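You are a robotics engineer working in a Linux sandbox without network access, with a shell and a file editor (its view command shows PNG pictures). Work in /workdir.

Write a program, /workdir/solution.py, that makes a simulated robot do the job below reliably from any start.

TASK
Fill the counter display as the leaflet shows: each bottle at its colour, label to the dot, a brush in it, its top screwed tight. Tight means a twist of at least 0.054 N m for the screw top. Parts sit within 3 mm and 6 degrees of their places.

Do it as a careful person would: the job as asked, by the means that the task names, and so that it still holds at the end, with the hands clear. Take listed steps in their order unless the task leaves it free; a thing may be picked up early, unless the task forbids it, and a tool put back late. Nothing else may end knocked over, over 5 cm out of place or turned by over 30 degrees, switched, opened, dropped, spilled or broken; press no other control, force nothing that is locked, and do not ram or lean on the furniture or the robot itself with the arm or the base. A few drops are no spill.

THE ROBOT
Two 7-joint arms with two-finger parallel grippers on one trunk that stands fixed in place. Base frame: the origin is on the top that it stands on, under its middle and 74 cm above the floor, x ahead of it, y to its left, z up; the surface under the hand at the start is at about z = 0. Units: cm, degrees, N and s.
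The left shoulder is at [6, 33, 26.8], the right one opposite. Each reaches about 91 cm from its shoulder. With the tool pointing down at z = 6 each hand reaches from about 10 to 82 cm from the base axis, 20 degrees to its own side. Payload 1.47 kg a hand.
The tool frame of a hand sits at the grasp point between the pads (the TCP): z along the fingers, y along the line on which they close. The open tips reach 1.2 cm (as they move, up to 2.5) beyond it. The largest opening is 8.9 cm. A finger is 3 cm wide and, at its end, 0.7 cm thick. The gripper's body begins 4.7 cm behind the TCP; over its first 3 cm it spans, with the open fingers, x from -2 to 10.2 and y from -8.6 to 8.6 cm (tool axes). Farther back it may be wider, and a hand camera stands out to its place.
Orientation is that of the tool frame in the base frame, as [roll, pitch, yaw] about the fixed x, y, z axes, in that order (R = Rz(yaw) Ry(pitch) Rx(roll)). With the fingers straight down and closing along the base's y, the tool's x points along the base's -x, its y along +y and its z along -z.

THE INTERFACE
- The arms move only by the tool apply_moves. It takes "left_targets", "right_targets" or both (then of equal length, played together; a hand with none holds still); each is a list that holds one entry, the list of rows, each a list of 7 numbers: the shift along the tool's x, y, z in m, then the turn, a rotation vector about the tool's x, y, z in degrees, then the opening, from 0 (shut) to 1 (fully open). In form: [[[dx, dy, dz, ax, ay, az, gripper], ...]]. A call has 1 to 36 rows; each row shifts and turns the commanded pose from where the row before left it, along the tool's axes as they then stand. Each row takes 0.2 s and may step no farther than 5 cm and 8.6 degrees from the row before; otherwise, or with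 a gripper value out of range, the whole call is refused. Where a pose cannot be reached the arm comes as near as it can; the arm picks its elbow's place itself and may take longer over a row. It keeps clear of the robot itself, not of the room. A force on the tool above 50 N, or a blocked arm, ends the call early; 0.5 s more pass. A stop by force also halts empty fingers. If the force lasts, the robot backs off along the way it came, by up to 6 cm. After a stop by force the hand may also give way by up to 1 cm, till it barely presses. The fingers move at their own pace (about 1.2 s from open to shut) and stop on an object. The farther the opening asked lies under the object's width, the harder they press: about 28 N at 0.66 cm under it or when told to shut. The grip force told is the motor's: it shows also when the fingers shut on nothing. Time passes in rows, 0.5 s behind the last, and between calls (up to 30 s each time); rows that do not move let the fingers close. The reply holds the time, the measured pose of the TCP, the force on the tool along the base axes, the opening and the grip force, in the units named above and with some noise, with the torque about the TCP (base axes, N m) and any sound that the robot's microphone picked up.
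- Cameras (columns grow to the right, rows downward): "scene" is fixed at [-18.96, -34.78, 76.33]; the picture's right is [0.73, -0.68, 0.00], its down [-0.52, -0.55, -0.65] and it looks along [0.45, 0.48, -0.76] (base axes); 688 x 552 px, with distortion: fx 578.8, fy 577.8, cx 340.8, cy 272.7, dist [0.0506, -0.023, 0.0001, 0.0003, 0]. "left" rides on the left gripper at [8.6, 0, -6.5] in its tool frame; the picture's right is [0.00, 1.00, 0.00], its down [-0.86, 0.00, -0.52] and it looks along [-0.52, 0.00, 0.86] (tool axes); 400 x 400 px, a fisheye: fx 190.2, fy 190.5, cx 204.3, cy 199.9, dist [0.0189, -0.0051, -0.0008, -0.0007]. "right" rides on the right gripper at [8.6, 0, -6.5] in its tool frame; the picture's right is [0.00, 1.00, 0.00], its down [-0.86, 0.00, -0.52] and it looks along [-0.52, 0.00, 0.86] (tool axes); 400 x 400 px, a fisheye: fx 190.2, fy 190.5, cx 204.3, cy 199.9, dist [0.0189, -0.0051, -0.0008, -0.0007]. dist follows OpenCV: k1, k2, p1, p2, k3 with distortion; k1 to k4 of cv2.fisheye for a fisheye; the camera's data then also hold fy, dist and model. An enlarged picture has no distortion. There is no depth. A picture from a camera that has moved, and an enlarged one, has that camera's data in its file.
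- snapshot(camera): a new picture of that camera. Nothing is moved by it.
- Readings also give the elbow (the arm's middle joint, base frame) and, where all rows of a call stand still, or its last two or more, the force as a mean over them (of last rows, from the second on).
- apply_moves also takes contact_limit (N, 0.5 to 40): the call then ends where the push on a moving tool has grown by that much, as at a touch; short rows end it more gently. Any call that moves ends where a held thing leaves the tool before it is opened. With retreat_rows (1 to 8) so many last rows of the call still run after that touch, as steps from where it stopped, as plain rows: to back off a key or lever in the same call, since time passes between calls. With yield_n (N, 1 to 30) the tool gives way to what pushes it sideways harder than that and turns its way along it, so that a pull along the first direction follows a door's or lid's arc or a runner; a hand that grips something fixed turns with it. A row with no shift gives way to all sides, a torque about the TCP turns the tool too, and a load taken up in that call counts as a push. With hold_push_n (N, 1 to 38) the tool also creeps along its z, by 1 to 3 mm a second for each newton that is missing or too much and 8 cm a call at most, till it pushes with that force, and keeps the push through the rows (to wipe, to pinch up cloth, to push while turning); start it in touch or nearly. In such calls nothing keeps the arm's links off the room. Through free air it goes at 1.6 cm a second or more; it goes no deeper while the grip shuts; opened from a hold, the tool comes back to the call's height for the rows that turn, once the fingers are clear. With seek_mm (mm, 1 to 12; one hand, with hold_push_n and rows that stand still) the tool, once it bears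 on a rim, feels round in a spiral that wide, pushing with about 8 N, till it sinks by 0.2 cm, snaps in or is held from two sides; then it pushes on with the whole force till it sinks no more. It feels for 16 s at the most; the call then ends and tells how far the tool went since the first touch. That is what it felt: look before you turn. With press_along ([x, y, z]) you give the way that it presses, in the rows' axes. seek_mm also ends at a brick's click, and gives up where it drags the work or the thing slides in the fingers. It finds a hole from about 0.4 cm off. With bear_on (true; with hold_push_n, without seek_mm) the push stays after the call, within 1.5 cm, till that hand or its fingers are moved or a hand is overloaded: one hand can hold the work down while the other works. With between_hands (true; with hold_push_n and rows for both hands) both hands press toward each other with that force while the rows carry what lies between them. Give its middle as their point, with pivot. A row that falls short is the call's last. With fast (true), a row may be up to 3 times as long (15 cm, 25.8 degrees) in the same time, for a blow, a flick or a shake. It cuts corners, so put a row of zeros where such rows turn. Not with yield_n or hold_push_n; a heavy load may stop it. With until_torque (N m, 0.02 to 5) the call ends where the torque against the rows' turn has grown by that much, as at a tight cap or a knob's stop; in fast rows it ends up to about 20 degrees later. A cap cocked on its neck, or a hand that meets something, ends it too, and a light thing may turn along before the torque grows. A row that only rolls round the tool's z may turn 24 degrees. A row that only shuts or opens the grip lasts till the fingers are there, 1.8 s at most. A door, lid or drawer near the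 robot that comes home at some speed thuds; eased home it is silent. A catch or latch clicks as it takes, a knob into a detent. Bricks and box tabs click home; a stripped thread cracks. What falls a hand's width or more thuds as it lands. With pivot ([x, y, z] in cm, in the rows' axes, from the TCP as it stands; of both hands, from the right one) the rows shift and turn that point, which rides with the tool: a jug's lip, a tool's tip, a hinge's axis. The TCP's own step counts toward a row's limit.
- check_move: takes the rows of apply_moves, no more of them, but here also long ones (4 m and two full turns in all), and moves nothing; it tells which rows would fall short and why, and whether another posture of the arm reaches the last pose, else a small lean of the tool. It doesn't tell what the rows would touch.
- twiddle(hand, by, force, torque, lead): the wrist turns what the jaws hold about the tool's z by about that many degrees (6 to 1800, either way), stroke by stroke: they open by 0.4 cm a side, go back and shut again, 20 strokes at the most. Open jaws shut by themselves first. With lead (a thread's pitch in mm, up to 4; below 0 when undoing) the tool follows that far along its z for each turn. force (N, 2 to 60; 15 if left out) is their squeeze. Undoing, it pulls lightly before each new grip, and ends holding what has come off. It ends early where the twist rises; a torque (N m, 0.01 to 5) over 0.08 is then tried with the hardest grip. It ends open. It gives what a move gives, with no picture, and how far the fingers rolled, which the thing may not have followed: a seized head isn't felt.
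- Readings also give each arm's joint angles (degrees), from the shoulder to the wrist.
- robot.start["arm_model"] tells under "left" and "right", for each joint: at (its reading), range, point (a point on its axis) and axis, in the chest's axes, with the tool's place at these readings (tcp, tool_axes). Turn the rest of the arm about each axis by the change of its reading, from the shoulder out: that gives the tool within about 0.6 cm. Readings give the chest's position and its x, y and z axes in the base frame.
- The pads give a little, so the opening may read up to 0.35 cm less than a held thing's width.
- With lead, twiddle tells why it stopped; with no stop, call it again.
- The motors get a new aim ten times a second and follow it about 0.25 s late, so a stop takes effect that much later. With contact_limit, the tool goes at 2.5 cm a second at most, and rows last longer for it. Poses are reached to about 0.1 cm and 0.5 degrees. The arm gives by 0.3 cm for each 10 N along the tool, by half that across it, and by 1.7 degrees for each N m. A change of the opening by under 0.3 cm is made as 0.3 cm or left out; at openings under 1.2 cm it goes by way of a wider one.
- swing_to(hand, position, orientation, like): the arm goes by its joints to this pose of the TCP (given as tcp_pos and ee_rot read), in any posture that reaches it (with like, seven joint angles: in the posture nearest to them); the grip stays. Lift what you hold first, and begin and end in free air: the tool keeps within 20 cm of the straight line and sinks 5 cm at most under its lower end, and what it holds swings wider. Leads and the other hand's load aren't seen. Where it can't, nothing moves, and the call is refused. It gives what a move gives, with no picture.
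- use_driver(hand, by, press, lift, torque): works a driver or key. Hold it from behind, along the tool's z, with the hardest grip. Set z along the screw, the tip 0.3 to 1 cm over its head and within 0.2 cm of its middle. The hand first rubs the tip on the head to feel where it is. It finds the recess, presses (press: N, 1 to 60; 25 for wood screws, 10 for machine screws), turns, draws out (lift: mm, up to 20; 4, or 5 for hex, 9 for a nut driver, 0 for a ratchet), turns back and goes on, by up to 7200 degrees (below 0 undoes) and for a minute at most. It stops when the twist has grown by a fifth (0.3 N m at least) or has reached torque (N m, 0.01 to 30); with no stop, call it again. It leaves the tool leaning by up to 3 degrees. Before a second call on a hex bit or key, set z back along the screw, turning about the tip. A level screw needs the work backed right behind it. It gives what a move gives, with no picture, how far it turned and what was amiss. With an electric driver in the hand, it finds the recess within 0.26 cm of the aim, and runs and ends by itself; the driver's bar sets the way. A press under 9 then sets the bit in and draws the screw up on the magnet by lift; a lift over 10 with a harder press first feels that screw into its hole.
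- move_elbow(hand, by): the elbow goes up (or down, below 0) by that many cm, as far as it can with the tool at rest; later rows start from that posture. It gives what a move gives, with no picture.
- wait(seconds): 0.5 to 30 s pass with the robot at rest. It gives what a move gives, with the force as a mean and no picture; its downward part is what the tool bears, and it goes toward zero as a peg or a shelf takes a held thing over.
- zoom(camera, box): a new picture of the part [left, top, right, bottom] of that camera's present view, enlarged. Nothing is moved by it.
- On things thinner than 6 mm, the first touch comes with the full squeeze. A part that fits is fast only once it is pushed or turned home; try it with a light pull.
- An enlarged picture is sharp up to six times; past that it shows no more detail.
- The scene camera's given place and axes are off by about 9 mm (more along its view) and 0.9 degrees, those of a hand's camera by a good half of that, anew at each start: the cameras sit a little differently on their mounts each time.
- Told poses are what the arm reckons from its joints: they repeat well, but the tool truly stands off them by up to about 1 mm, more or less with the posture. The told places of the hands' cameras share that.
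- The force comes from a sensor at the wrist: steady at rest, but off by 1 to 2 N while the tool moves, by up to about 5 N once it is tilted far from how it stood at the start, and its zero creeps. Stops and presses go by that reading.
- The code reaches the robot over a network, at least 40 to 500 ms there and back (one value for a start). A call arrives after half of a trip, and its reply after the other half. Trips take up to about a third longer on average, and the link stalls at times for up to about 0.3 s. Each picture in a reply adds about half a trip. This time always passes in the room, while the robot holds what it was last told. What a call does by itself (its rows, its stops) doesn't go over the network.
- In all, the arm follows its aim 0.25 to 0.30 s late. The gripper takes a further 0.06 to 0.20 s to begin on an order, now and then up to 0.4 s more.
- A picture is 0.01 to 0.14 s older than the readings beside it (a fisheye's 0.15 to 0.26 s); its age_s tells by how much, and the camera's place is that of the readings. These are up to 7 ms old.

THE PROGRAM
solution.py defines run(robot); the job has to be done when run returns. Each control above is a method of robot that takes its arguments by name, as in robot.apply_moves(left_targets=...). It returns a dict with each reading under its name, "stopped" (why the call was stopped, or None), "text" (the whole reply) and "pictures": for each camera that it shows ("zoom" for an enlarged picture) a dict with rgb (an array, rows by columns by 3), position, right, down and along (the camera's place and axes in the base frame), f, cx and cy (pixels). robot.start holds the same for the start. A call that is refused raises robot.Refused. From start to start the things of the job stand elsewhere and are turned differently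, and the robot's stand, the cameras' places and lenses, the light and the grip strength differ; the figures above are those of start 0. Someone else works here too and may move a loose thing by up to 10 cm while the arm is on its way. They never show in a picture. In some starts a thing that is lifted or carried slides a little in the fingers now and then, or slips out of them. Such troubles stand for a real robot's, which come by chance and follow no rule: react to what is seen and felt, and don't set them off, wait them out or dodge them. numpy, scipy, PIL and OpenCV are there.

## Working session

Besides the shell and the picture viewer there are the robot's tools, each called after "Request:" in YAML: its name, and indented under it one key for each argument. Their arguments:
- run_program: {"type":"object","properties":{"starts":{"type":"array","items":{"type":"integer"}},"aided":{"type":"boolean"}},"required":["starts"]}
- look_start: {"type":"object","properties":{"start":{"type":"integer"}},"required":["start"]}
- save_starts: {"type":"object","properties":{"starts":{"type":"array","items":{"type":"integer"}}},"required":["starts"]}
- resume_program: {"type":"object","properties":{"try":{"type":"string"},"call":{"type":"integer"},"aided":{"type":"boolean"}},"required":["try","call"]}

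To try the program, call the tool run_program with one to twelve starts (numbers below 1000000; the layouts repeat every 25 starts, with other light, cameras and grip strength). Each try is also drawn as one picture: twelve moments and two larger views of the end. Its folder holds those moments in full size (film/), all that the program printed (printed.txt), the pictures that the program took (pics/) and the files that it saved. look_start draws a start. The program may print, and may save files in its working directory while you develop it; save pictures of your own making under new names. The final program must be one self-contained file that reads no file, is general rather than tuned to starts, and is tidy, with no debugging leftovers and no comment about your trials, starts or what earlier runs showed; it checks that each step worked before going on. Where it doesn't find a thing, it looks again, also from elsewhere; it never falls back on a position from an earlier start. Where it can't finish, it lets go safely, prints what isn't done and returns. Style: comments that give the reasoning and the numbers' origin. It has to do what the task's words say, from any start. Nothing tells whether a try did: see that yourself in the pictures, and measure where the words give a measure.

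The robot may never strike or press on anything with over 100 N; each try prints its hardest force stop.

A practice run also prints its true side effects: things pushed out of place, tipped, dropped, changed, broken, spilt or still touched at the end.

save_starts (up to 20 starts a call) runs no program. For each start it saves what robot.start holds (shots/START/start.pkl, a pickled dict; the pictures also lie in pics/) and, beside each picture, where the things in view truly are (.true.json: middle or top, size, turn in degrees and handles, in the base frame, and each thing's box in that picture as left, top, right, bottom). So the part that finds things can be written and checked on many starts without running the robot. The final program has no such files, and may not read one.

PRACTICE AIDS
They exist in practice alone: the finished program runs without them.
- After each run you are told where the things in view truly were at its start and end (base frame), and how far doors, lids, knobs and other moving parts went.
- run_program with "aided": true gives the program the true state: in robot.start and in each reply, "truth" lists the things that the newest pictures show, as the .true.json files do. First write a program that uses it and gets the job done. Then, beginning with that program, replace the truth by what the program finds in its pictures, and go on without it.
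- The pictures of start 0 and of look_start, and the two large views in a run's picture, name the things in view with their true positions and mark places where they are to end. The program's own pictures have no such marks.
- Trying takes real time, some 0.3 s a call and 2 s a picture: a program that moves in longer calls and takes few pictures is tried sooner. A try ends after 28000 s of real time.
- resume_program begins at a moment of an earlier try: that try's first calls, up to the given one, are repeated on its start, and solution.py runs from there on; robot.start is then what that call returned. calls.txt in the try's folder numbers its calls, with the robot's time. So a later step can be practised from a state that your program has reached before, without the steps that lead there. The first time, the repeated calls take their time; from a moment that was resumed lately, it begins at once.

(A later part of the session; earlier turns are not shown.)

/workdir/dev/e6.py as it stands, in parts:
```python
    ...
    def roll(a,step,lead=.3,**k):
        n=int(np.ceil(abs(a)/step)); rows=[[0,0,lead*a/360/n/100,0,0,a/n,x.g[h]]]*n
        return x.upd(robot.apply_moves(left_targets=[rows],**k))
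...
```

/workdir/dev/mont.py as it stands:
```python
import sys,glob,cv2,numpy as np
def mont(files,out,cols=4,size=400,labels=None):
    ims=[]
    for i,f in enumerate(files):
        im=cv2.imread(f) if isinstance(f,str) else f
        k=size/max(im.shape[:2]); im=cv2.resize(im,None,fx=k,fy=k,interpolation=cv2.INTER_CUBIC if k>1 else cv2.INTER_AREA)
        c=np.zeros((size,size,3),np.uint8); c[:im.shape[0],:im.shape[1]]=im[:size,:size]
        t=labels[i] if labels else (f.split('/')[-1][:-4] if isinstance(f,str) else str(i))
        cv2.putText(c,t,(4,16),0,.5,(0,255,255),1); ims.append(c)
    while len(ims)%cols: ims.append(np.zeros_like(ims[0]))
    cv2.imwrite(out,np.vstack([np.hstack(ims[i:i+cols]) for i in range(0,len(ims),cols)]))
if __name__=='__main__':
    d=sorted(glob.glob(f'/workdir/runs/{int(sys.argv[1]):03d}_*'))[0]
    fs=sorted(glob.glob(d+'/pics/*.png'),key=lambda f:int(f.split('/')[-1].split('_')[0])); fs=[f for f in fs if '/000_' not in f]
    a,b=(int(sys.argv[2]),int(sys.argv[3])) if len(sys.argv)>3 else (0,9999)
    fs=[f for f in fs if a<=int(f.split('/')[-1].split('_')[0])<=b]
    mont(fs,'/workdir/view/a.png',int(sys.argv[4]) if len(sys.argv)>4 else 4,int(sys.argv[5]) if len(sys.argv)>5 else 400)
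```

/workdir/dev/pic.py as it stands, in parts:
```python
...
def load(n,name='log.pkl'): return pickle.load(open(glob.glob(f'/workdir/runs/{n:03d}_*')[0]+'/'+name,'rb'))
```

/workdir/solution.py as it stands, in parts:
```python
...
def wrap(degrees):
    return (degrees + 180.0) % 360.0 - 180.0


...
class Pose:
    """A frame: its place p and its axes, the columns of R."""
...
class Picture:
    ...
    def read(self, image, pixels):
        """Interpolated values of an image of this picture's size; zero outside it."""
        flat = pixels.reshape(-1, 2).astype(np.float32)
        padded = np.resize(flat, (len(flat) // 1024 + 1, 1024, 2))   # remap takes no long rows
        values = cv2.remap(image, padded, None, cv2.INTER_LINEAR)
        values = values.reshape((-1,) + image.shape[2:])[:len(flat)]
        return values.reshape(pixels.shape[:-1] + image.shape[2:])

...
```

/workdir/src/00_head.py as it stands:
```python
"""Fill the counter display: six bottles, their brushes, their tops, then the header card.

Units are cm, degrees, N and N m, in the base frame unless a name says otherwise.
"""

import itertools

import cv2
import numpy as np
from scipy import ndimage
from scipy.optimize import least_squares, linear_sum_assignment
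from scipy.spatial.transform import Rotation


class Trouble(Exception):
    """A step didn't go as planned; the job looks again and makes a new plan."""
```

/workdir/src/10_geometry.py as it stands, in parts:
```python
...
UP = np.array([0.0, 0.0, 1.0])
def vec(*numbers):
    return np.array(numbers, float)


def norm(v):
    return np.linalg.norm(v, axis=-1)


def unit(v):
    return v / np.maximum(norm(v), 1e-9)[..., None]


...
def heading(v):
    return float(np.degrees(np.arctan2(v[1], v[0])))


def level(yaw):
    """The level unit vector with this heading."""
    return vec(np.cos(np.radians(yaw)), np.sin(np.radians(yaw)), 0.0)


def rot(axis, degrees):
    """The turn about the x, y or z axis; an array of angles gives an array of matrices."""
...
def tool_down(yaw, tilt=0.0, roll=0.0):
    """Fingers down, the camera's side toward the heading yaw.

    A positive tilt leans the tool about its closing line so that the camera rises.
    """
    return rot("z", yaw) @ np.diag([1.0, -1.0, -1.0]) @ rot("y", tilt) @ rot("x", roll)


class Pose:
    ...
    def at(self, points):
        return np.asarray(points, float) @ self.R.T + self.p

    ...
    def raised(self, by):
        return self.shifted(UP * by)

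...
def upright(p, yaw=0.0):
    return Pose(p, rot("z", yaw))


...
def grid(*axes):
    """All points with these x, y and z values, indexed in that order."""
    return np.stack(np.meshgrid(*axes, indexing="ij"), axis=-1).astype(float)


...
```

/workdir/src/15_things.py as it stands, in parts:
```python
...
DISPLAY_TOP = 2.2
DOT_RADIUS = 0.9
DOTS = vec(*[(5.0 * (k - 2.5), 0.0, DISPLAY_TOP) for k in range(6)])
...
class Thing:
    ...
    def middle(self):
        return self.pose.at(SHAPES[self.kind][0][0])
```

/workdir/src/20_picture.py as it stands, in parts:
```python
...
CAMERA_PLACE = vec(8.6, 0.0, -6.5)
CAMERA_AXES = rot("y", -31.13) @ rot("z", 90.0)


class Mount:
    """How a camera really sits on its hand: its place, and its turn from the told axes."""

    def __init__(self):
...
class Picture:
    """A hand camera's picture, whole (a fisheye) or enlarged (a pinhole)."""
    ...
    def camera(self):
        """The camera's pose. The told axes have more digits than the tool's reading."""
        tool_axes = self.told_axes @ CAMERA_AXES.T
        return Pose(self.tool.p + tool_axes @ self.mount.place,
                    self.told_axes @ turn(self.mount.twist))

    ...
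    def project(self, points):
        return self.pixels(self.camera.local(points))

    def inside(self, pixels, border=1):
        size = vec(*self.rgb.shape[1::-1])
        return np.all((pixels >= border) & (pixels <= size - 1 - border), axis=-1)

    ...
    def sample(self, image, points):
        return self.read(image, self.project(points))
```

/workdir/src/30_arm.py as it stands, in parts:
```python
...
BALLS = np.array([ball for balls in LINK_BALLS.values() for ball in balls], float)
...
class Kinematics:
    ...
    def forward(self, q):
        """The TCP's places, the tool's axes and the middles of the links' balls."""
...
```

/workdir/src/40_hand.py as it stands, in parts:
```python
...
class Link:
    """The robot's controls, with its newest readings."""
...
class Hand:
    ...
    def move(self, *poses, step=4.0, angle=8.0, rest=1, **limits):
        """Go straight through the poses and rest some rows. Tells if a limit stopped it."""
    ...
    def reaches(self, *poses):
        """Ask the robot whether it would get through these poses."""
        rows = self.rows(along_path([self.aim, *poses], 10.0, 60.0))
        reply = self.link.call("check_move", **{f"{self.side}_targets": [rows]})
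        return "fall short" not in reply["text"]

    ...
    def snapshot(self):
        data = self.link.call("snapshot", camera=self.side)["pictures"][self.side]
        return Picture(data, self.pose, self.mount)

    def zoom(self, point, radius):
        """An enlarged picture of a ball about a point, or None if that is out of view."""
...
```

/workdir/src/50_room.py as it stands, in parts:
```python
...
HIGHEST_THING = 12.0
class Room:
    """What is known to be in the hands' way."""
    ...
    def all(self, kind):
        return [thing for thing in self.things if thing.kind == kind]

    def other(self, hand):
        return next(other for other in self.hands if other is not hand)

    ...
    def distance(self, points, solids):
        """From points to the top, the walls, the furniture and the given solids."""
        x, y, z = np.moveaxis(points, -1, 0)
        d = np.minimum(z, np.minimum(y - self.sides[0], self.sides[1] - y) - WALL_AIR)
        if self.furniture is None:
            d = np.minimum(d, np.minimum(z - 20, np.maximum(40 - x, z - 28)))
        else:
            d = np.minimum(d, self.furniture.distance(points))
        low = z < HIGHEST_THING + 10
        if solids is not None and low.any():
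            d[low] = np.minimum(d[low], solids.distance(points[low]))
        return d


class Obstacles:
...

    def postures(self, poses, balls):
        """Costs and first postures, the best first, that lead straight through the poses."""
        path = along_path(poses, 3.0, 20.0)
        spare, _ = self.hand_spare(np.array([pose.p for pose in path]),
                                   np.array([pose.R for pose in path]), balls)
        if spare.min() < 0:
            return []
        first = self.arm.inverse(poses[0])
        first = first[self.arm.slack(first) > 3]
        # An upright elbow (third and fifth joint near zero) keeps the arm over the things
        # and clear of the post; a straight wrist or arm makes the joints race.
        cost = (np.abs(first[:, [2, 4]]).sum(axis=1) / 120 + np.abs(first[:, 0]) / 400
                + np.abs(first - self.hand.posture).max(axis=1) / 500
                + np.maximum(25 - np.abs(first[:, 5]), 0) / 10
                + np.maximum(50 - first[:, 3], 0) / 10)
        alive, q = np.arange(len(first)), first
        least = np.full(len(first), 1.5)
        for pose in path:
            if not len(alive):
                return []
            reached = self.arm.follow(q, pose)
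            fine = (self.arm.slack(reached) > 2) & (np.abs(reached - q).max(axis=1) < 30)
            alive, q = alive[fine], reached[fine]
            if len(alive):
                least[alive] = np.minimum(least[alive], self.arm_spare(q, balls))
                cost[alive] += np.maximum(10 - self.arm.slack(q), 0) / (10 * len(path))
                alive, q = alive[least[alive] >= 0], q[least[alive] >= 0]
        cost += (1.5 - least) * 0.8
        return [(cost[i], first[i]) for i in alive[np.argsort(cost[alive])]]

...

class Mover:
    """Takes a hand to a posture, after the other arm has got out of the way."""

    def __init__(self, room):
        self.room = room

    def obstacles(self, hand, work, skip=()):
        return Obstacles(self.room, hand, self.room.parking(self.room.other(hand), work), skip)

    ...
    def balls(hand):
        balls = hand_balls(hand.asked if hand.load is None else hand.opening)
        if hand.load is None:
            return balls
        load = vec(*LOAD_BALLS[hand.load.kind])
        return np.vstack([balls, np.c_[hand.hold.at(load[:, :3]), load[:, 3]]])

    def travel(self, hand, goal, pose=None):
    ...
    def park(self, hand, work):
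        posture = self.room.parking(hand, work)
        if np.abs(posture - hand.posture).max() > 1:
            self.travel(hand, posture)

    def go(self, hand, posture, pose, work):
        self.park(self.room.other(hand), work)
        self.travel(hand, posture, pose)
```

View /workdir/view/a.png

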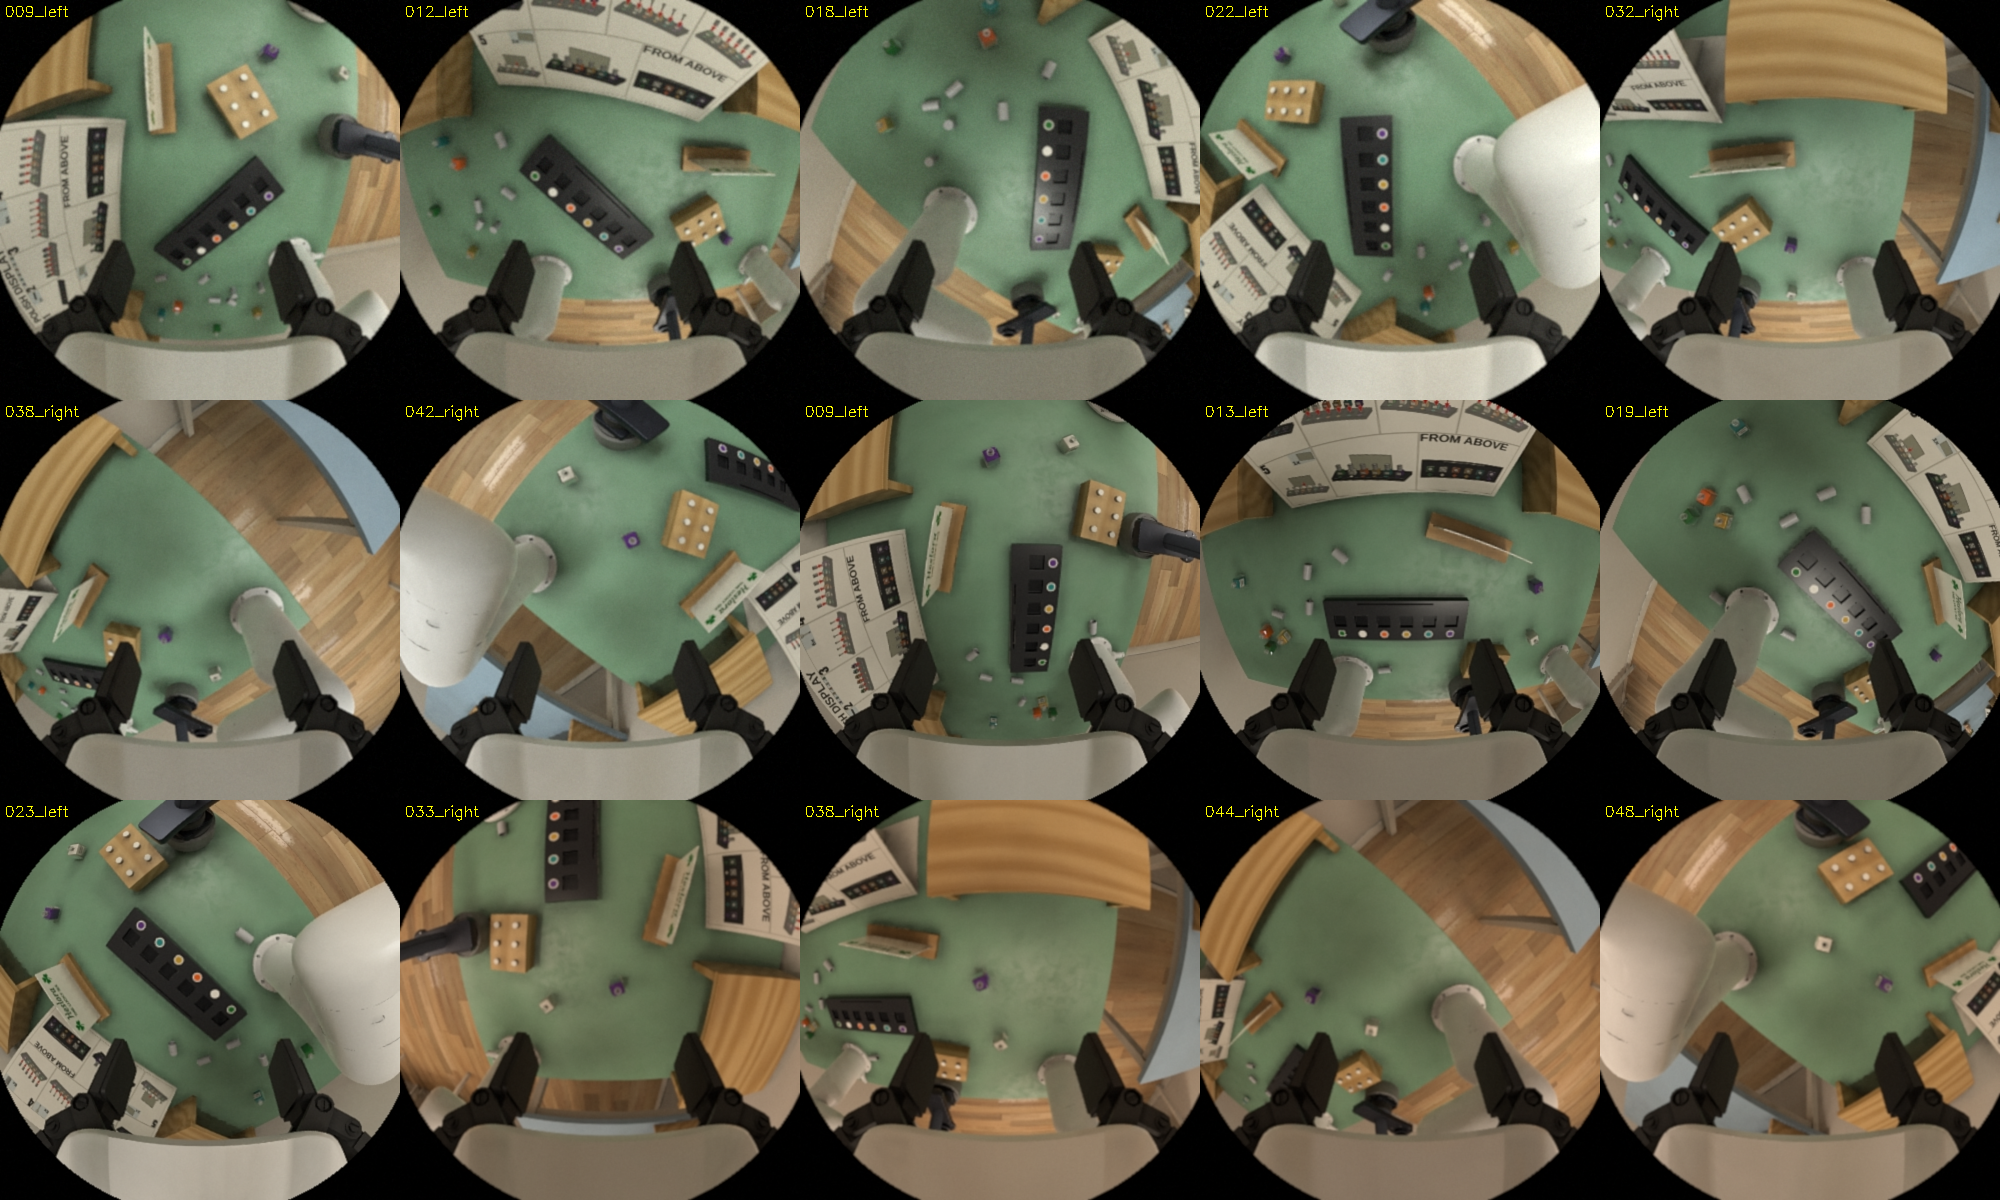

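```bash
cd /workdir; cat > dev/build.py <<'E'
import sys,glob,re
def source(dbg=True):
    s=''.join(open(f).read() for f in sorted(glob.glob('/workdir/src/*.py')))
    if not dbg: s=''.join(l for l in s.splitlines(True) if '# DBG' not in l)
    return s.rstrip()+'\n'
if __name__=='__main__':
    if sys.argv[1]=='final': s=source(False)
    else: s=source()+'\n'+open('/workdir/dev/wrap.py').read()+''.join(open('/workdir/dev/'+f).read() for f in sys.argv[2:])
    open('/workdir/solution.py','w').write(s); compile(s,'solution.py','exec'); print(len(s.splitlines()),'lines')
E
cat > dev/env.py <<'E'
import sys,glob,pickle,time
sys.path.insert(0,'/workdir/dev')
import build
from mont import mont
exec(compile(build.source(),'sol','exec'))
def dbg(*a,**k): pass
np.set_printoptions(precision=2,suppress=True,linewidth=200)
def rpose(r,h): return Pose(r[h+'_tcp_pos'],Rotation.from_euler('xyz',r[h+'_ee_rot'],degrees=True).as_matrix())
def rundirs(n): return sorted(glob.glob(f'/workdir/runs/{n:03d}_*'),key=lambda d:int(d.split('start')[-1]))
E
cat > dev/t6.py <<'E'
from env import *
ims=[]
for d in rundirs(17):
    L=pickle.load(open(d+'/log.pkl','rb'))
    for h,data,r,t in [L[2],L[-1]]:
        c=np.log(cv2.GaussianBlur(data['rgb'].astype(np.float32),(0,0),.8)+10); g=c[...,1]-(c[...,0]+c[...,2])/2; w=c[...,0]-c[...,2]
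        m=(g>.12)&(c[...,1]>4); g0,w0=np.median(g[m]),np.median(w[m]); print(h,g0,w0,g[370:390,170:230].mean(),w[370:390,170:230].mean(),np.percentile(g[m],[5,95]),np.percentile(w[m],[5,95]))
        D=np.hypot((g-g0)/.22,(w-w0)/.5); im=np.uint8(np.clip(D,0,1)*255); im=cv2.cvtColor(im,cv2.COLOR_GRAY2BGR); im[...,2]=np.where(D>.5,255,im[...,2]); ims.append(im)
mont(ims,'../view/a.png',3,600)
E
cd dev; python3 t6.py
```

```text
left 0.2230258 0.02365899 0.055697728 0.14878918 [0.15 0.24] [-0.    0.13]
right 0.21213484 0.0071492195 0.02909344 0.12225175 [0.15 0.23] [-0.01  0.23]
left 0.19635153 0.047020435 0.030449893 0.18747327 [0.14 0.22] [0.02 0.13]
right 0.2045331 0.09207058 0.03581817 0.1889306 [0.14 0.23] [0.07 0.55]
left 0.21515393 0.06615496 0.04716669 0.18843716 [0.15 0.23] [0.05 0.17]
right 0.20105839 0.175179 0.018014595 0.29961535 [0.16 0.22] [0.16 0.26]
```

View /workdir/view/a.png

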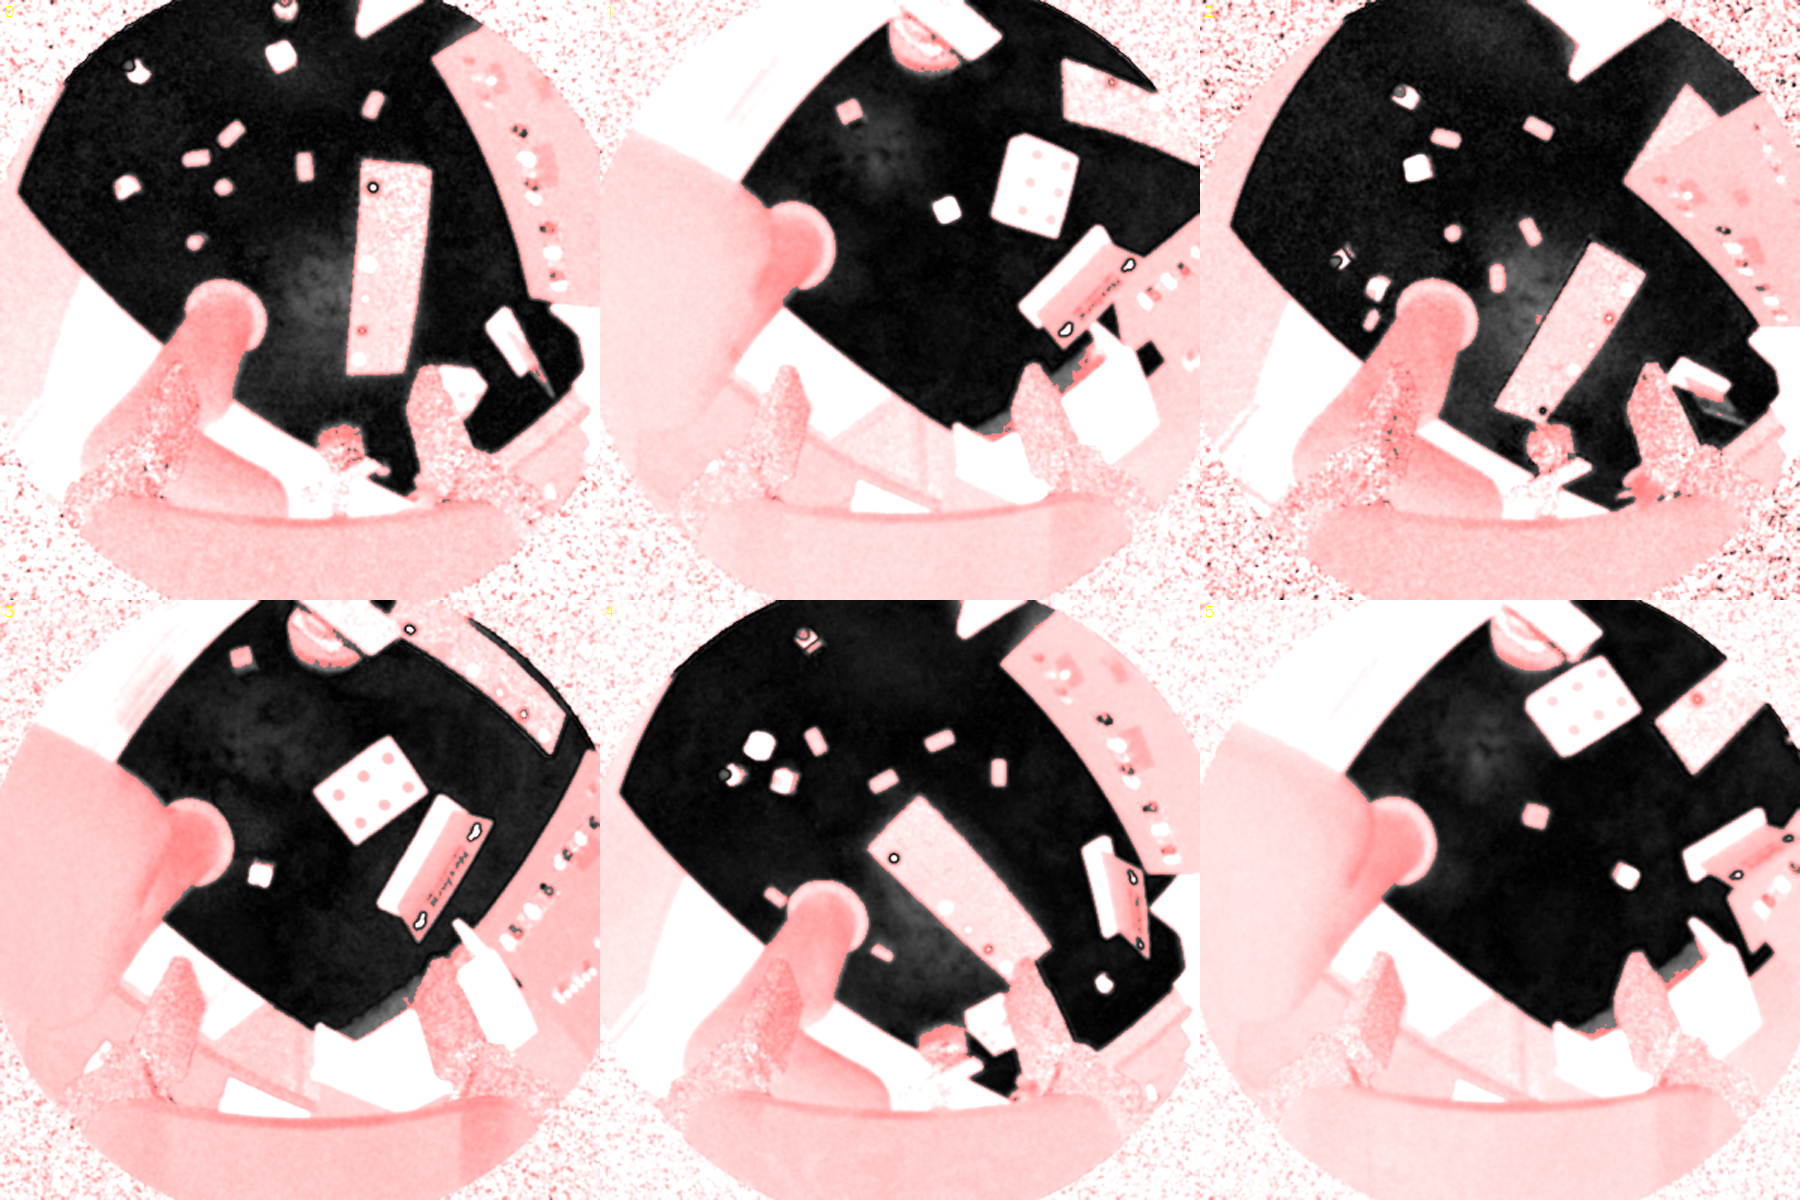

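```bash
cd /workdir; python3 - <<'E'
s=open('/workdir/src/00_head.py').read()
s=s.replace("import itertools\n","import itertools\nfrom functools import cached_property\n")
open('/workdir/src/00_head.py','w').write(s)
s=open('/workdir/src/20_picture.py').read().rstrip()+'''

    @cached_property
    def logs(self):
        """Logarithms of the colours: their differences don't change with the light."""
        return np.log(cv2.GaussianBlur(self.rgb.astype(np.float32), (0, 0), 0.8) + 10)

    @cached_property
    def tint(self):
        """Per pixel, how green and how warm it is."""
        red, green, blue = cv2.split(self.logs)
        return np.dstack([green - (red + blue) / 2, red - blue])

    @cached_property
    def table(self):
        """The table's tint and brightness here; each picture has a colour cast of its own."""
        tint, bright = self.tint[::3, ::3], self.logs[::3, ::3, 1]
        like = (norm((tint - TABLE_TINT) / (0.1, 0.4)) < 1) & (bright > 3.8)
        if like.mean() < 0.02:
            return TABLE_TINT, float(np.median(bright))
        return np.median(tint[like], axis=0), float(np.median(bright[like]))

    @cached_property
    def apart(self):
        """0 on the bare table, in light or shade, and 1 on anything from grey to gaudy."""
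        off = norm((self.tint - self.table[0]) / (0.2, 0.5))
        return np.clip((off - 0.2) / 0.6, 0, 1).astype(np.float32)

    @cached_property
    def bare(self):
        """1 where the bare table is seen for certain; dark pixels have no sure tint."""
        bare = (self.apart < 0.4) & (self.logs[..., 1] > 3.5)
        return cv2.morphologyEx(np.uint8(bare), cv2.MORPH_OPEN, np.ones((3, 3))).astype(np.float32)

    @cached_property
    def white(self):
        """The weakest colour, as a share of the brightest white in the picture."""
        weakest = cv2.GaussianBlur(self.rgb.min(axis=2).astype(np.float32), (0, 0), 0.7)
        return weakest / max(np.percentile(weakest, 99.5), 1.0)


'''
s=s.replace('''rot("z", 90.0)

''','''rot("z", 90.0)

# The green table's tint (see Picture.tint); on this scale grey lies near (0.03, 0.15).
TABLE_TINT = vec(0.21, 0.06)

''',1)
open('/workdir/src/20_picture.py','w').write(s)
E
cat > src/25_fitting.py <<'E'
# ======================================================================================
# Fitting shapes to pictures: first a coarse search, then their outlines
# ======================================================================================

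def circle(radius, z, count=24):
    a = np.linspace(0, 2 * np.pi, count, endpoint=False)
    return np.c_[radius * np.cos(a), radius * np.sin(a), np.full(count, z)]


def patch(middle, half, pitch, z):
    """A level square of points about a middle."""
    steps = pitch * np.arange(-round(half / pitch), round(half / pitch) + 1)
    return grid(middle[0] + steps, middle[1] + steps, [z])[:, :, 0]


def correlate(values, weights):
    return cv2.filter2D(values.astype(np.float32), -1, weights.astype(np.float32),
                        borderType=cv2.BORDER_CONSTANT)


def contrast(inside, outside):
    """Weights that give the mean of one region less the mean of another."""
    return inside / inside.sum() - outside / outside.sum()


def within(local, middle, half):
    return np.all(np.abs(local[..., :2] - middle) <= half, axis=-1)


def best_place(points, scores, yaws, near=None, reach=None):
    """The best score and its pose, from scores(yaw) on a patch of points."""
    barred = 0.0 if near is None else 1e6 * (norm(points[..., :2] - near[:2]) > reach)
    best = (-np.inf, None)
    for yaw in yaws:
        score = scores(yaw) - barred
        i = np.unravel_index(score.argmax(), score.shape)
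        if score[i] > best[0]:
            best = (float(score[i]), upright(points[i] * (1, 1, 0), yaw))
    return best


def outline(picture, points, count=64):
    """Points spread along the outline of a convex shape, and its normals in the picture."""
    pixels = picture.project(points)
    ring = cv2.convexHull(pixels.astype(np.float32), returnPoints=False)[:, 0]
    sides = np.roll(pixels[ring], -1, axis=0) - pixels[ring]
    ends = np.cumsum(norm(sides))
    places = (np.arange(count) + 0.5) / count * ends[-1]
    i = np.searchsorted(ends, places)
    share = ((ends[i] - places) / norm(sides[i]))[:, None]
    return (share * points[ring[i]] + (1 - share) * points[np.roll(ring, -1)[i]],
            unit(sides[i, ::-1] * (1, -1)))


def slide_on_table(pose, change, about):
    """Shift a pose along x and y and, with a third number, turn it about the vertical."""
    turned = rot("z", np.degrees(change[2]) if len(change) > 2 else 0.0)
    return Pose(about + turned @ (pose.p - about) + (change[0], change[1], 0), turned @ pose.R)


def fit_outline(views, points, pose, freedoms=3, reaches=(0.5, 0.3, 0.15, 0.1),
                moved=slide_on_table):
    """Move a convex shape until its outline lies where each view's image falls off.

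    views are pairs of a picture and an image of it that is high on the shape; NaN marks
    what is hidden. Blur makes a shape look larger or smaller all round, so each view's
    outline may also grow. Gives the pose, the share of the outline that fits, and the growth.
    """
    for reach in reaches:
        about = pose.at(points.mean(axis=0))
        offsets = np.linspace(-reach, reach, 41)
        slopes, misses, strengths = [], [], []
        for index, (picture, image) in enumerate(views):
            edge, normals = outline(picture, pose.at(points))
            scale = picture.focal[0] / picture.camera.local(about)[2]    # pixels to the cm
            pixels = picture.project(edge)
            probes = pixels[:, None] + normals[:, None] * (offsets * scale)[:, None]
            apron = normals[:, None] * max(1.5, 0.04 * scale)
            fall = picture.read(image, probes - apron) - picture.read(image, probes + apron)
            seen = picture.inside(probes, 3).all(axis=1) & np.isfinite(fall).all(axis=1)
            fall = np.nan_to_num(fall) * (1 - 0.3 * (offsets / reach) ** 2)
            peak = np.maximum(fall - 0.7 * fall.max(axis=1, keepdims=True), 0) + 1e-9
            peak[np.abs(offsets - offsets[fall.argmax(axis=1), None]) > 0.08] = 0
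            misses.append((peak @ offsets / peak.sum(axis=1))[seen])
            strengths.append(fall.max(axis=1)[seen])
            nudged = [moved(pose, change, about).at(pose.local(edge))
                      for change in 0.01 * np.eye(freedoms)]
            slope = [np.sum((picture.project(p) - pixels) * normals, axis=1) / (0.01 * scale)
                     for p in nudged]
            growth = np.tile(np.arange(len(views)) == index, (len(edge), 1))
            slopes.append(np.c_[np.transpose(slope), growth][seen])
        slopes, misses, strengths = map(np.concatenate, (slopes, misses, strengths))
        sharp = strengths > 0.12
        if sharp.sum() < 12:
            return pose, 0.0, 0.0
        weights = sharp * np.minimum(strengths, 0.4) / 0.4
        damping = np.diag([0.05] * freedoms + [3.0] * len(views))
        left = misses * 0
        for _ in range(5):
            robust = weights / (1 + (left / (0.2 * reach)) ** 2)
            change = np.linalg.solve(slopes.T * robust @ slopes + damping,
                                     slopes.T @ (robust * misses))
            left = misses - slopes @ change
        pose = moved(pose, change[:freedoms], about)
    fitting = np.sum(sharp & (np.abs(left) < 0.6 * reach))
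    return pose, fitting / max(len(sharp), 40 * len(views)), float(change[freedoms:].mean())


E
cat > src/60_display.py <<'E'
# ======================================================================================
# Finding the display, and learning from its dots how the cameras sit
# ======================================================================================

def search_display(picture, near, reach, yaws):
    """The display's rough pose: a dark slab with a row of bright dots along one side."""
    points = patch(near, reach + 20, 0.3, DISPLAY_TOP)
    bright = np.minimum(np.exp(picture.logs.max(axis=2) - picture.table[1]), 1.0)
    pixels = picture.project(points)
    bright = np.where(picture.inside(pixels), picture.read(bright, pixels), 0.5)
    bare = picture.read(picture.bare, pixels)
    kernel = patch((0, 0), 20, 0.3, 0)

    def scores(yaw):
        local = kernel @ rot("z", yaw)
        slab = within(local, (0, 3.3), (15.7, 4.7))
        round_it = within(local, (0, 3.3), (18, 7)) & ~within(local, (0, 3.3), (16.5, 5.5))
        to_dot = np.hypot(local[..., 0] % 5 - 2.5, local[..., 1])
        between = slab & (np.abs(local[..., 1]) < 1.4) & (to_dot > 1.3)
        dots = slab & (to_dot < DOT_RADIUS) & (np.abs(local[..., 0]) < 15)
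        return (correlate(bright, contrast(dots, between))
                + 0.5 * correlate(bare, contrast(round_it, slab)))

    score, pose = best_place(points, scores, yaws, near, reach)
    return pose if score > 0.5 else None


def measure_dots(picture, display, reach):
    """The middles of the dots that are wholly in view, by their white rings."""
    radius = norm(patch((0, 0), 1.25, 0.05, 0))
    weights = contrast((radius > 0.7) & (radius < DOT_RADIUS), (radius > 1.0) & (radius < 1.25))
    found = {}
    for k, guess in enumerate(display.at(DOTS)):
        if not picture.inside(picture.project(guess), 5):
            continue
        points = patch(guess, reach + 1.3, 0.05, DISPLAY_TOP)
        score = correlate(picture.sample(picture.white, points), weights)
        _, rough = best_place(points, lambda _: score, [0], guess, reach)
        dot, fitting, growth = fit_outline([(picture, picture.white)],
                                           circle(DOT_RADIUS, DISPLAY_TOP, 48), rough, 2,
                                           (0.25, 0.12, 0.06))
        if fitting > 0.85 and abs(growth) < 0.1:
            found[k] = dot.raised(DISPLAY_TOP).p
    return found


def display_from_dots(dots, display):
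    """The pose that puts the dots where they were seen; a lone dot leaves the yaw as it is."""
    model, seen = DOTS[list(dots)], np.array(list(dots.values()))
    along = (model - model.mean(axis=0))[:, 0] @ (seen - seen.mean(axis=0))
    yaw = heading(along + 5 * display.R[:, 0])
    return upright((seen - model @ rot("z", yaw).T).mean(axis=0) * (1, 1, 0), yaw)


def calibrate(mount, sightings, display):
    """Set the camera's mount so that the dots stand still from view to view.

    sightings are a picture, a dot's number and the pixel at which that dot is seen. Gives
    the display's pose and the miss that is left, in cm.
    """
    def misses(x):
        mount.place, mount.twist = CAMERA_PLACE + x[:3], x[3:6]
        dots = upright((x[6], x[7], 0), x[8]).at(DOTS)
        out = [(picture.project(dots[k]) - pixel) / picture.focal
               * picture.camera.local(dots[k])[2] for picture, k, pixel in sightings]
        return np.concatenate(out + [0.01 * x[:6]])    # the told mount is a weak hint

    fit = least_squares(misses, [0] * 6 + [*display.p[:2], display.yaw], loss="soft_l1",
                        f_scale=0.05, x_scale=1.0, diff_step=None)
    left = np.sqrt(np.mean(misses(fit.x)[:-6] ** 2))
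    return upright((fit.x[6], fit.x[7], 0), fit.x[8]), float(left)


E
cat > dev/t7.py <<'E'
from env import *
for d in rundirs(17):
    L=pickle.load(open(d+'/log.pkl','rb'))
    T=[t for l in L for t in l[3] if t['name']=='counter display'][0]; tp=upright(T['centre'],T['yaw']).at([0,-3.3,-1.1])
    for h,data,r,t in L:
        p=Picture(data,rpose(r,h),Mount()); t0=time.time(); D=search_display(p,vec(22,0,0),32,range(0,360,4))
        print(h,None if D is None else ((D.p-tp).round(1),wrap(D.yaw-T['yaw'])),round(time.time()-t0,2))
E
cd dev; python3 t7.py
```

```text
left (array([ 0.4, -0. ,  0. ]), -1.0) 0.92
left (array([0.4, 0.3, 0. ]), -1.0) 0.92
left (array([-0.2,  0.3,  0. ]), -1.0) 0.92
left (array([ 0.1, -0. ,  0. ]), -1.0) 0.91
right (array([-0.2, -0.3,  0. ]), -1.0) 0.9
right (array([-0.5, -0. ,  0. ]), -1.0) 0.9
right (array([-0.2, -0.3,  0. ]), -1.0) 0.89
left (array([-1.3, -0.2,  0. ]), 1.0) 0.92
left (array([ 0.2, -1.4,  0. ]), 1.0) 0.94
left (array([ 1.1, -0.8,  0. ]), 1.0) 0.95
left (array([-0.7,  0.7,  0. ]), 1.0) 0.96
right (array([-0.1,  0.4,  0. ]), 1.0) 0.97
right (array([ 0.5, -0.2,  0. ]), 1.0) 0.95
right (array([ 0.5, -1.1,  0. ]), 1.0) 0.95
right (array([-0.4,  0.4,  0. ]), 1.0) 0.94
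left (array([ 0.3, -0.2,  0. ]), -2.0) 0.96
left (array([0.3, 0.1, 0. ]), -2.0) 0.97
left (array([0. , 0.4, 0. ]), 2.0) 1.0
left (array([ 0.3, -0.2,  0. ]), 2.0) 0.98
right (array([0.6, 0.4, 0. ]), -2.0) 0.98
right (array([ 0.9, -0.8,  0. ]), 2.0) 0.97
right None 0.98
right (array([-0.3,  0.7,  0. ]), 2.0) 0.97
```

```bash
cd /workdir; df -h . | tail -1; cat runs/017_start0/pics/009_left.json; python3 - <<'E'
s=open('/workdir/src/00_head.py').read()
s=s.replace("import itertools\n","import heapq\nimport itertools\n")
open('/workdir/src/00_head.py','w').write(s)
s=open('/workdir/src/50_room.py').read()
s=s.replace('''class Mover:''','''def ranked(options, solve):
    """Solutions in the order of their whole cost, solving no more options than needed.

    options are (cost, option); solve(option) gives None or (further cost, solution).
    """
    solved = []
    for index, (cost, option) in enumerate(sorted(options, key=lambda pair: pair[0])):
        while solved and solved[0][0] < cost + 0.5:
            yield heapq.heappop(solved)[2]
        answer = solve(option)
        if answer is not None:
            heapq.heappush(solved, (cost + answer[0], index, answer[1]))
    yield from (solution for _, _, solution in sorted(solved))


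class Mover:''')
s=s.replace('''    def go(self, hand, posture, pose, work):
        self.park(self.room.other(hand), work)
        self.travel(hand, posture, pose)
''','''    def go(self, hand, posture, pose, work):
        self.park(self.room.other(hand), work)
        self.travel(hand, posture, pose)
        self.working = hand

    def cost_of(self, hand):
        """Changing hands takes time."""
        return 0.0 if hand is self.working else 0.8
''').replace("        self.room = room\n\n    def obstacles","        self.room, self.working = room, None\n\n    def obstacles")
open('/workdir/src/50_room.py','w').write(s)
E
cat > src/70_eyes.py <<'E'
# ======================================================================================
# Looking: where to hold a camera, and what its pictures add to the room
# ======================================================================================

class Eyes:
    def __init__(self, room, mover):
        self.room, self.mover = room, mover
        self.survey = []    # whole pictures of the table as it stands now

    def take_up(self, options, target, skip=(), sight=True):
        """Bring a hand to the best of (cost, (hand, pose)) that sees the target."""
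        obstacles = {hand: self.mover.obstacles(hand, target) for hand in self.room.hands}
        screens = {hand: self.mover.obstacles(hand, target, skip) for hand in self.room.hands}

        def solve(option):
            hand, pose = option
            for cost, posture in obstacles[hand].postures([pose], self.mover.balls(hand))[:5]:
                if not sight or screens[hand].sees(posture, pose.at(hand.mount.place), target):
                    return cost, (hand, posture, pose)
            return None

        options = [(cost + self.mover.cost_of(option[0]), option) for cost, option in options]
        for hand, posture, pose in itertools.islice(ranked(options, solve), 4):
            try:
                self.mover.go(hand, posture, pose, target)
                hand.move(pose, rest=0)
                return hand
            except Trouble as trouble:
                dbg("view failed", trouble)  # DBG
                continue
        return None

    def look_from(self, cameras, target, skip=(), hands=None, sight=True):
        """Hold a camera at the best of (cost, place), with the target clear of the fingers."""
        options = []
        for hand in hands or self.room.hands:
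            if norm((target - hand.arm.shoulder)[:2]) > 90:
                continue
            for yaw, tilt in itertools.product(range(0, 360, 30), (10, -20, 40)):
                R = tool_down(yaw, tilt)
                for cost, place in cameras:
                    right, down, along = (target - place) @ R @ CAMERA_AXES
                    sideways, upward = np.degrees(np.arctan2([right, -down], along))
                    # The fingertips come into view 7 degrees under the picture's middle.
                    if abs(sideways) < 35 and 0 < upward < 40:
                        cost += abs(tilt - 10) / 100 + abs(sideways) / 100
                        options.append((cost, (hand, Pose(place - R @ hand.mount.place, R))))
        return self.take_up(options, target, skip, sight)

    def overview(self, x, y, height=38.0, hands=None):
        """Add a whole picture from about this place, looking down."""
        cameras = [(norm(vec(*shift)) / 6, vec(x, y, height) + shift)
                   for shift in itertools.product((0, 6), (-6, 0, 6), (0, 6))]
        hand = self.look_from(cameras, vec(x, y, 0), hands=hands, sight=False)
        return hand and self.add(hand.snapshot())

    def add(self, picture):
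        self.survey.append(picture)
        # The walls can't stand nearer than the table reaches.
        points = grid(np.arange(5, 45, 2), np.arange(-120, 121), [0])[:, :, 0]
        seen = points[0, picture.sample(picture.bare, points).mean(axis=0) > 0.25, 1]
        self.room.sides = [min(self.room.sides[0], *seen + 1, 0),
                           max(self.room.sides[1], *seen - 1, 0)]
        return picture

    def find_display(self):
        for x, y in ((30, 0), (30, 25), (30, -25), (15, 15), (15, -15), (40, 0)):
            picture = self.overview(x, y)
            pose = picture and search_display(picture, vec(22, y, 0), 32, range(0, 360, 4))
            if pose is not None:
                return pose
        raise Trouble("the display is not to be seen")

    def learn_camera(self, hand, display):
        """Fit a camera's mount to the dots, seen as the hand turns about one upright axis."""
        sightings = []
        middle = display.at((0, 1.5, 0))
        outward = heading(middle - hand.arm.shoulder)
        for height, turned in ((15, -135), (15, -45), (15, 45), (15, 135), (29, 120), (29, -40)):
            options = [(distance / 2 + abs(more) / 10,
                        (hand, Pose(middle + distance * level(outward + way) + UP * height,
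                                    tool_down(outward + turned + more))))
                       for distance in (0, 4, 8, 12) for way in (0, -60, 60, 180)
                       for more in (0, -20, 20) if distance or not way]
            if self.take_up(options, display.at((0, 0, DISPLAY_TOP)), sight=False) is None:
                continue
            whole = self.add(hand.snapshot())
            rough = search_display(whole, display.p, 11, display.yaw + np.arange(-24, 25, 4))
            picture = hand.zoom(display.at((0, 0, DISPLAY_TOP)), 15)
            if rough is None or picture is None:
                continue
            if norm(rough.p - display.p) > 4:
                raise Trouble("the display has moved")
            sightings += [(picture, k, picture.project(dot))
                          for k, dot in measure_dots(picture, rough, 1.5).items()]
        if len({picture for picture, _, _ in sightings}) < 4:
            raise Trouble(f"the {hand.side} camera saw too few dots")
        display, miss = calibrate(hand.mount, sightings, display)
        dbg("mount", hand.side, hand.mount.place, hand.mount.twist, display.p, display.yaw, len(sightings), round(miss, 3))  # DBG
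        if miss > 0.06:
            raise Trouble(f"the {hand.side} camera's views of the dots don't agree")
        return display


E
python3 - <<'E'
s=open('/workdir/src/50_room.py').read()
s=s.replace('''    def postures(self, poses, balls):''','''    def sees(self, posture, camera, target):
        """Whether the line of sight passes everything, this arm included."""
        line = np.linspace(target + UP * 0.5, camera, 40)[:-8]
        width = np.full(len(line), 0.4)
        links = self.arm.forward(posture[None])[2][0]
        blocks = [self.fixtures.distance(line).min() - 0.4, self.between(line, width, *self.other),
                  self.between(line, width, links, BALLS[:, 3])]
        if self.solids is not None:
            blocks.append(self.solids.distance(line).min() - 0.4)
        if self.room.furniture is not None:
            blocks.append(self.room.furniture.distance(line[4:]).min())
        return min(blocks) > 0

    def postures(self, poses, balls):''')
s=s.replace("np.minimum(z - 20, np.maximum(40 - x, z - 28))","np.minimum(z - HIGHEST_THING, np.maximum(42 - x, z - 28))")
open('/workdir/src/50_room.py','w').write(s)
E
cat > dev/wrap.py <<'E'
# ---- development wrapper ----
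import pickle as _pk, time as _tm, sys as _sys, traceback as _tb
np.set_printoptions(precision=2,suppress=True,linewidth=250)
_S={'log':[],'t':0,'f':None,'truth':None,'link':None}
def dbg(*a):
    if _S['f'] is None: _S['f']=open('trace.txt','w')
    print('%.0f'%_S['t'],*[round(float(x),2) if isinstance(x,(float,np.floating)) else x for x in a],file=_S['f'],flush=True)
_call=Link.call
def _logged(self,control,**a):
    _S['link']=self
    try: r=_call(self,control,**a)
    except Trouble as e:
        h=a.get('hand'); dbg('REFUSED',control,e,h and np.array(a.get('like',[])),h and self.readings[h+'_joint angles'],h and self.readings[('left' if h=='right' else 'right')+'_joint angles']); raise
    _S['t']=self.readings['time']; _S['n']=_S.get('n',0)+1
    if r.get('truth') is not None: _S['truth']=r['truth']
    odd=[l for l in r['text'].split('\n') if not l.startswith(('left_','right_','chest','time','left joints','right joints')) and 'changed by as much' not in l]
    if odd and control not in('snapshot','zoom'): dbg('  TEXT',control,odd)
    if control in('snapshot','zoom'): _S['data']={k:v for k,v in list(r['pictures'].values())[0].items() if k!='rgb'}
    return r
Link.call=_logged
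def _wrap_pic(name):
    f=getattr(Hand,name)
    def g(self,*a):
        p=f(self,*a)
        if p is not None:
            p.n=len(_S['log']); fr=_sys._getframe(1)
            _S['log'].append(dict(tag=fr.f_code.co_name,up=fr.f_back.f_code.co_name,side=self.side,data=_S['data'],tool=(p.tool.p,p.tool.R),truth=_S['truth'],t=_S['t'],args=a,q=self.posture,oq=np.array(self.link.readings[('left' if self.side=='right' else 'right')+'_joint angles']),w=self.opening,load=self.load and (self.load.kind,self.hold.p,self.hold.R),call=_S['n']))
            _S.setdefault('mounts',{})[self.side]=self.mount
        return p
    setattr(Hand,name,g)
_wrap_pic('snapshot'); _wrap_pic('zoom')
def _finish(main):
    def run(robot):
        t0=_tm.time(); _S['start']={k:v for k,v in robot.start.items() if k!='pictures'}
        try: main(robot)
        except Exception: dbg(_tb.format_exc()); print(_tb.format_exc()[-600:])
        _pk.dump(dict(log=_S['log'],start=_S['start'],mounts={s:(m.place,m.twist) for s,m in _S.get('mounts',{}).items()}),open('log.pkl','wb')); dbg('END real',_tm.time()-t0,'cpu',_tm.process_time())
    return run
if 'run' in globals(): run=_finish(run)
E
cat > dev/e12.py <<'E'
def main(robot):
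    L=Link(robot); H=[Hand(L,s) for s in('left','right')]; room=Room(H); M=Mover(room); E=Eyes(room,M)
    for h in H:
        if h.pose.p[2]<33: h.move(h.pose.raised(33-h.pose.p[2]))
        E.add(h.snapshot())
    D=E.find_display(); y=D.p[1]; dbg(D.p,D.yaw)
    first=M.working
    for h in(first,room.other(first)):
        s=1 if h.side=='left' else -1
        try: D=E.learn_camera(h,D)
        except Trouble as e: dbg('TROUBLE',e)
        for x,dy in[(46,8),(46,34),(22,36)]: dbg(x,dy,bool(E.overview(x,y+s*dy,hands=[h])))
        dbg(bool(E.overview(12,s*14,hands=[h])))
    dbg(room.sides)
run=_finish(main)
E
cat >> dev/env.py <<'E'
class Run:
    def __init__(s,d):
        s.d=d; s.n=int(d.split('start')[-1]); P=pickle.load(open(d+'/log.pkl','rb')); s.log=P['log']; s.start=P['start']; s.mounts={}
        for h,(p,t) in P['mounts'].items(): m=s.mounts[h]=Mount(); m.place,m.twist=p,t
        s.files=sorted([f for f in glob.glob(d+'/pics/*.png') if '/000_' not in f],key=lambda f:int(f.split('/')[-1].split('_')[0]))[-len(s.log):]
    def pic(s,i):
        e=s.log[i]; p=Picture(dict(e['data'],rgb=cv2.imread(s.files[i])[:,:,::-1].copy()),Pose(*e['tool']),s.mounts[e['side']]); p.e=e; p.n=i; return p
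    def truth(s):
        out=[]
        for e in s.log:
            for t in e['truth'] or []:
                if not any(o['name']==t['name'] and norm(vec(*o['centre'])-t['centre'])<.8 for o in out): out.append(t)
        return out
def runs(*ns): return [Run(d) for n in ns for d in rundirs(n)]
E
python3 dev/build.py dev e12.py
```

```text
/dev/vda        252G  1.7G   80G   3% /
{"position": [29.97, -0.11, 37.92], "right": [-1.0, 0.0007, 0.0037], "down": [0.002, 0.9193, 0.3937], "along": [-0.0032, 0.3937, -0.9193], "f": 190.2, "cx": 204.3, "cy": 199.9, "fy": 190.5, "dist": [0.0189, -0.0051, -0.0008, -0.0007], "model": "fisheye", "age_s": 0.216}1199 lines
```

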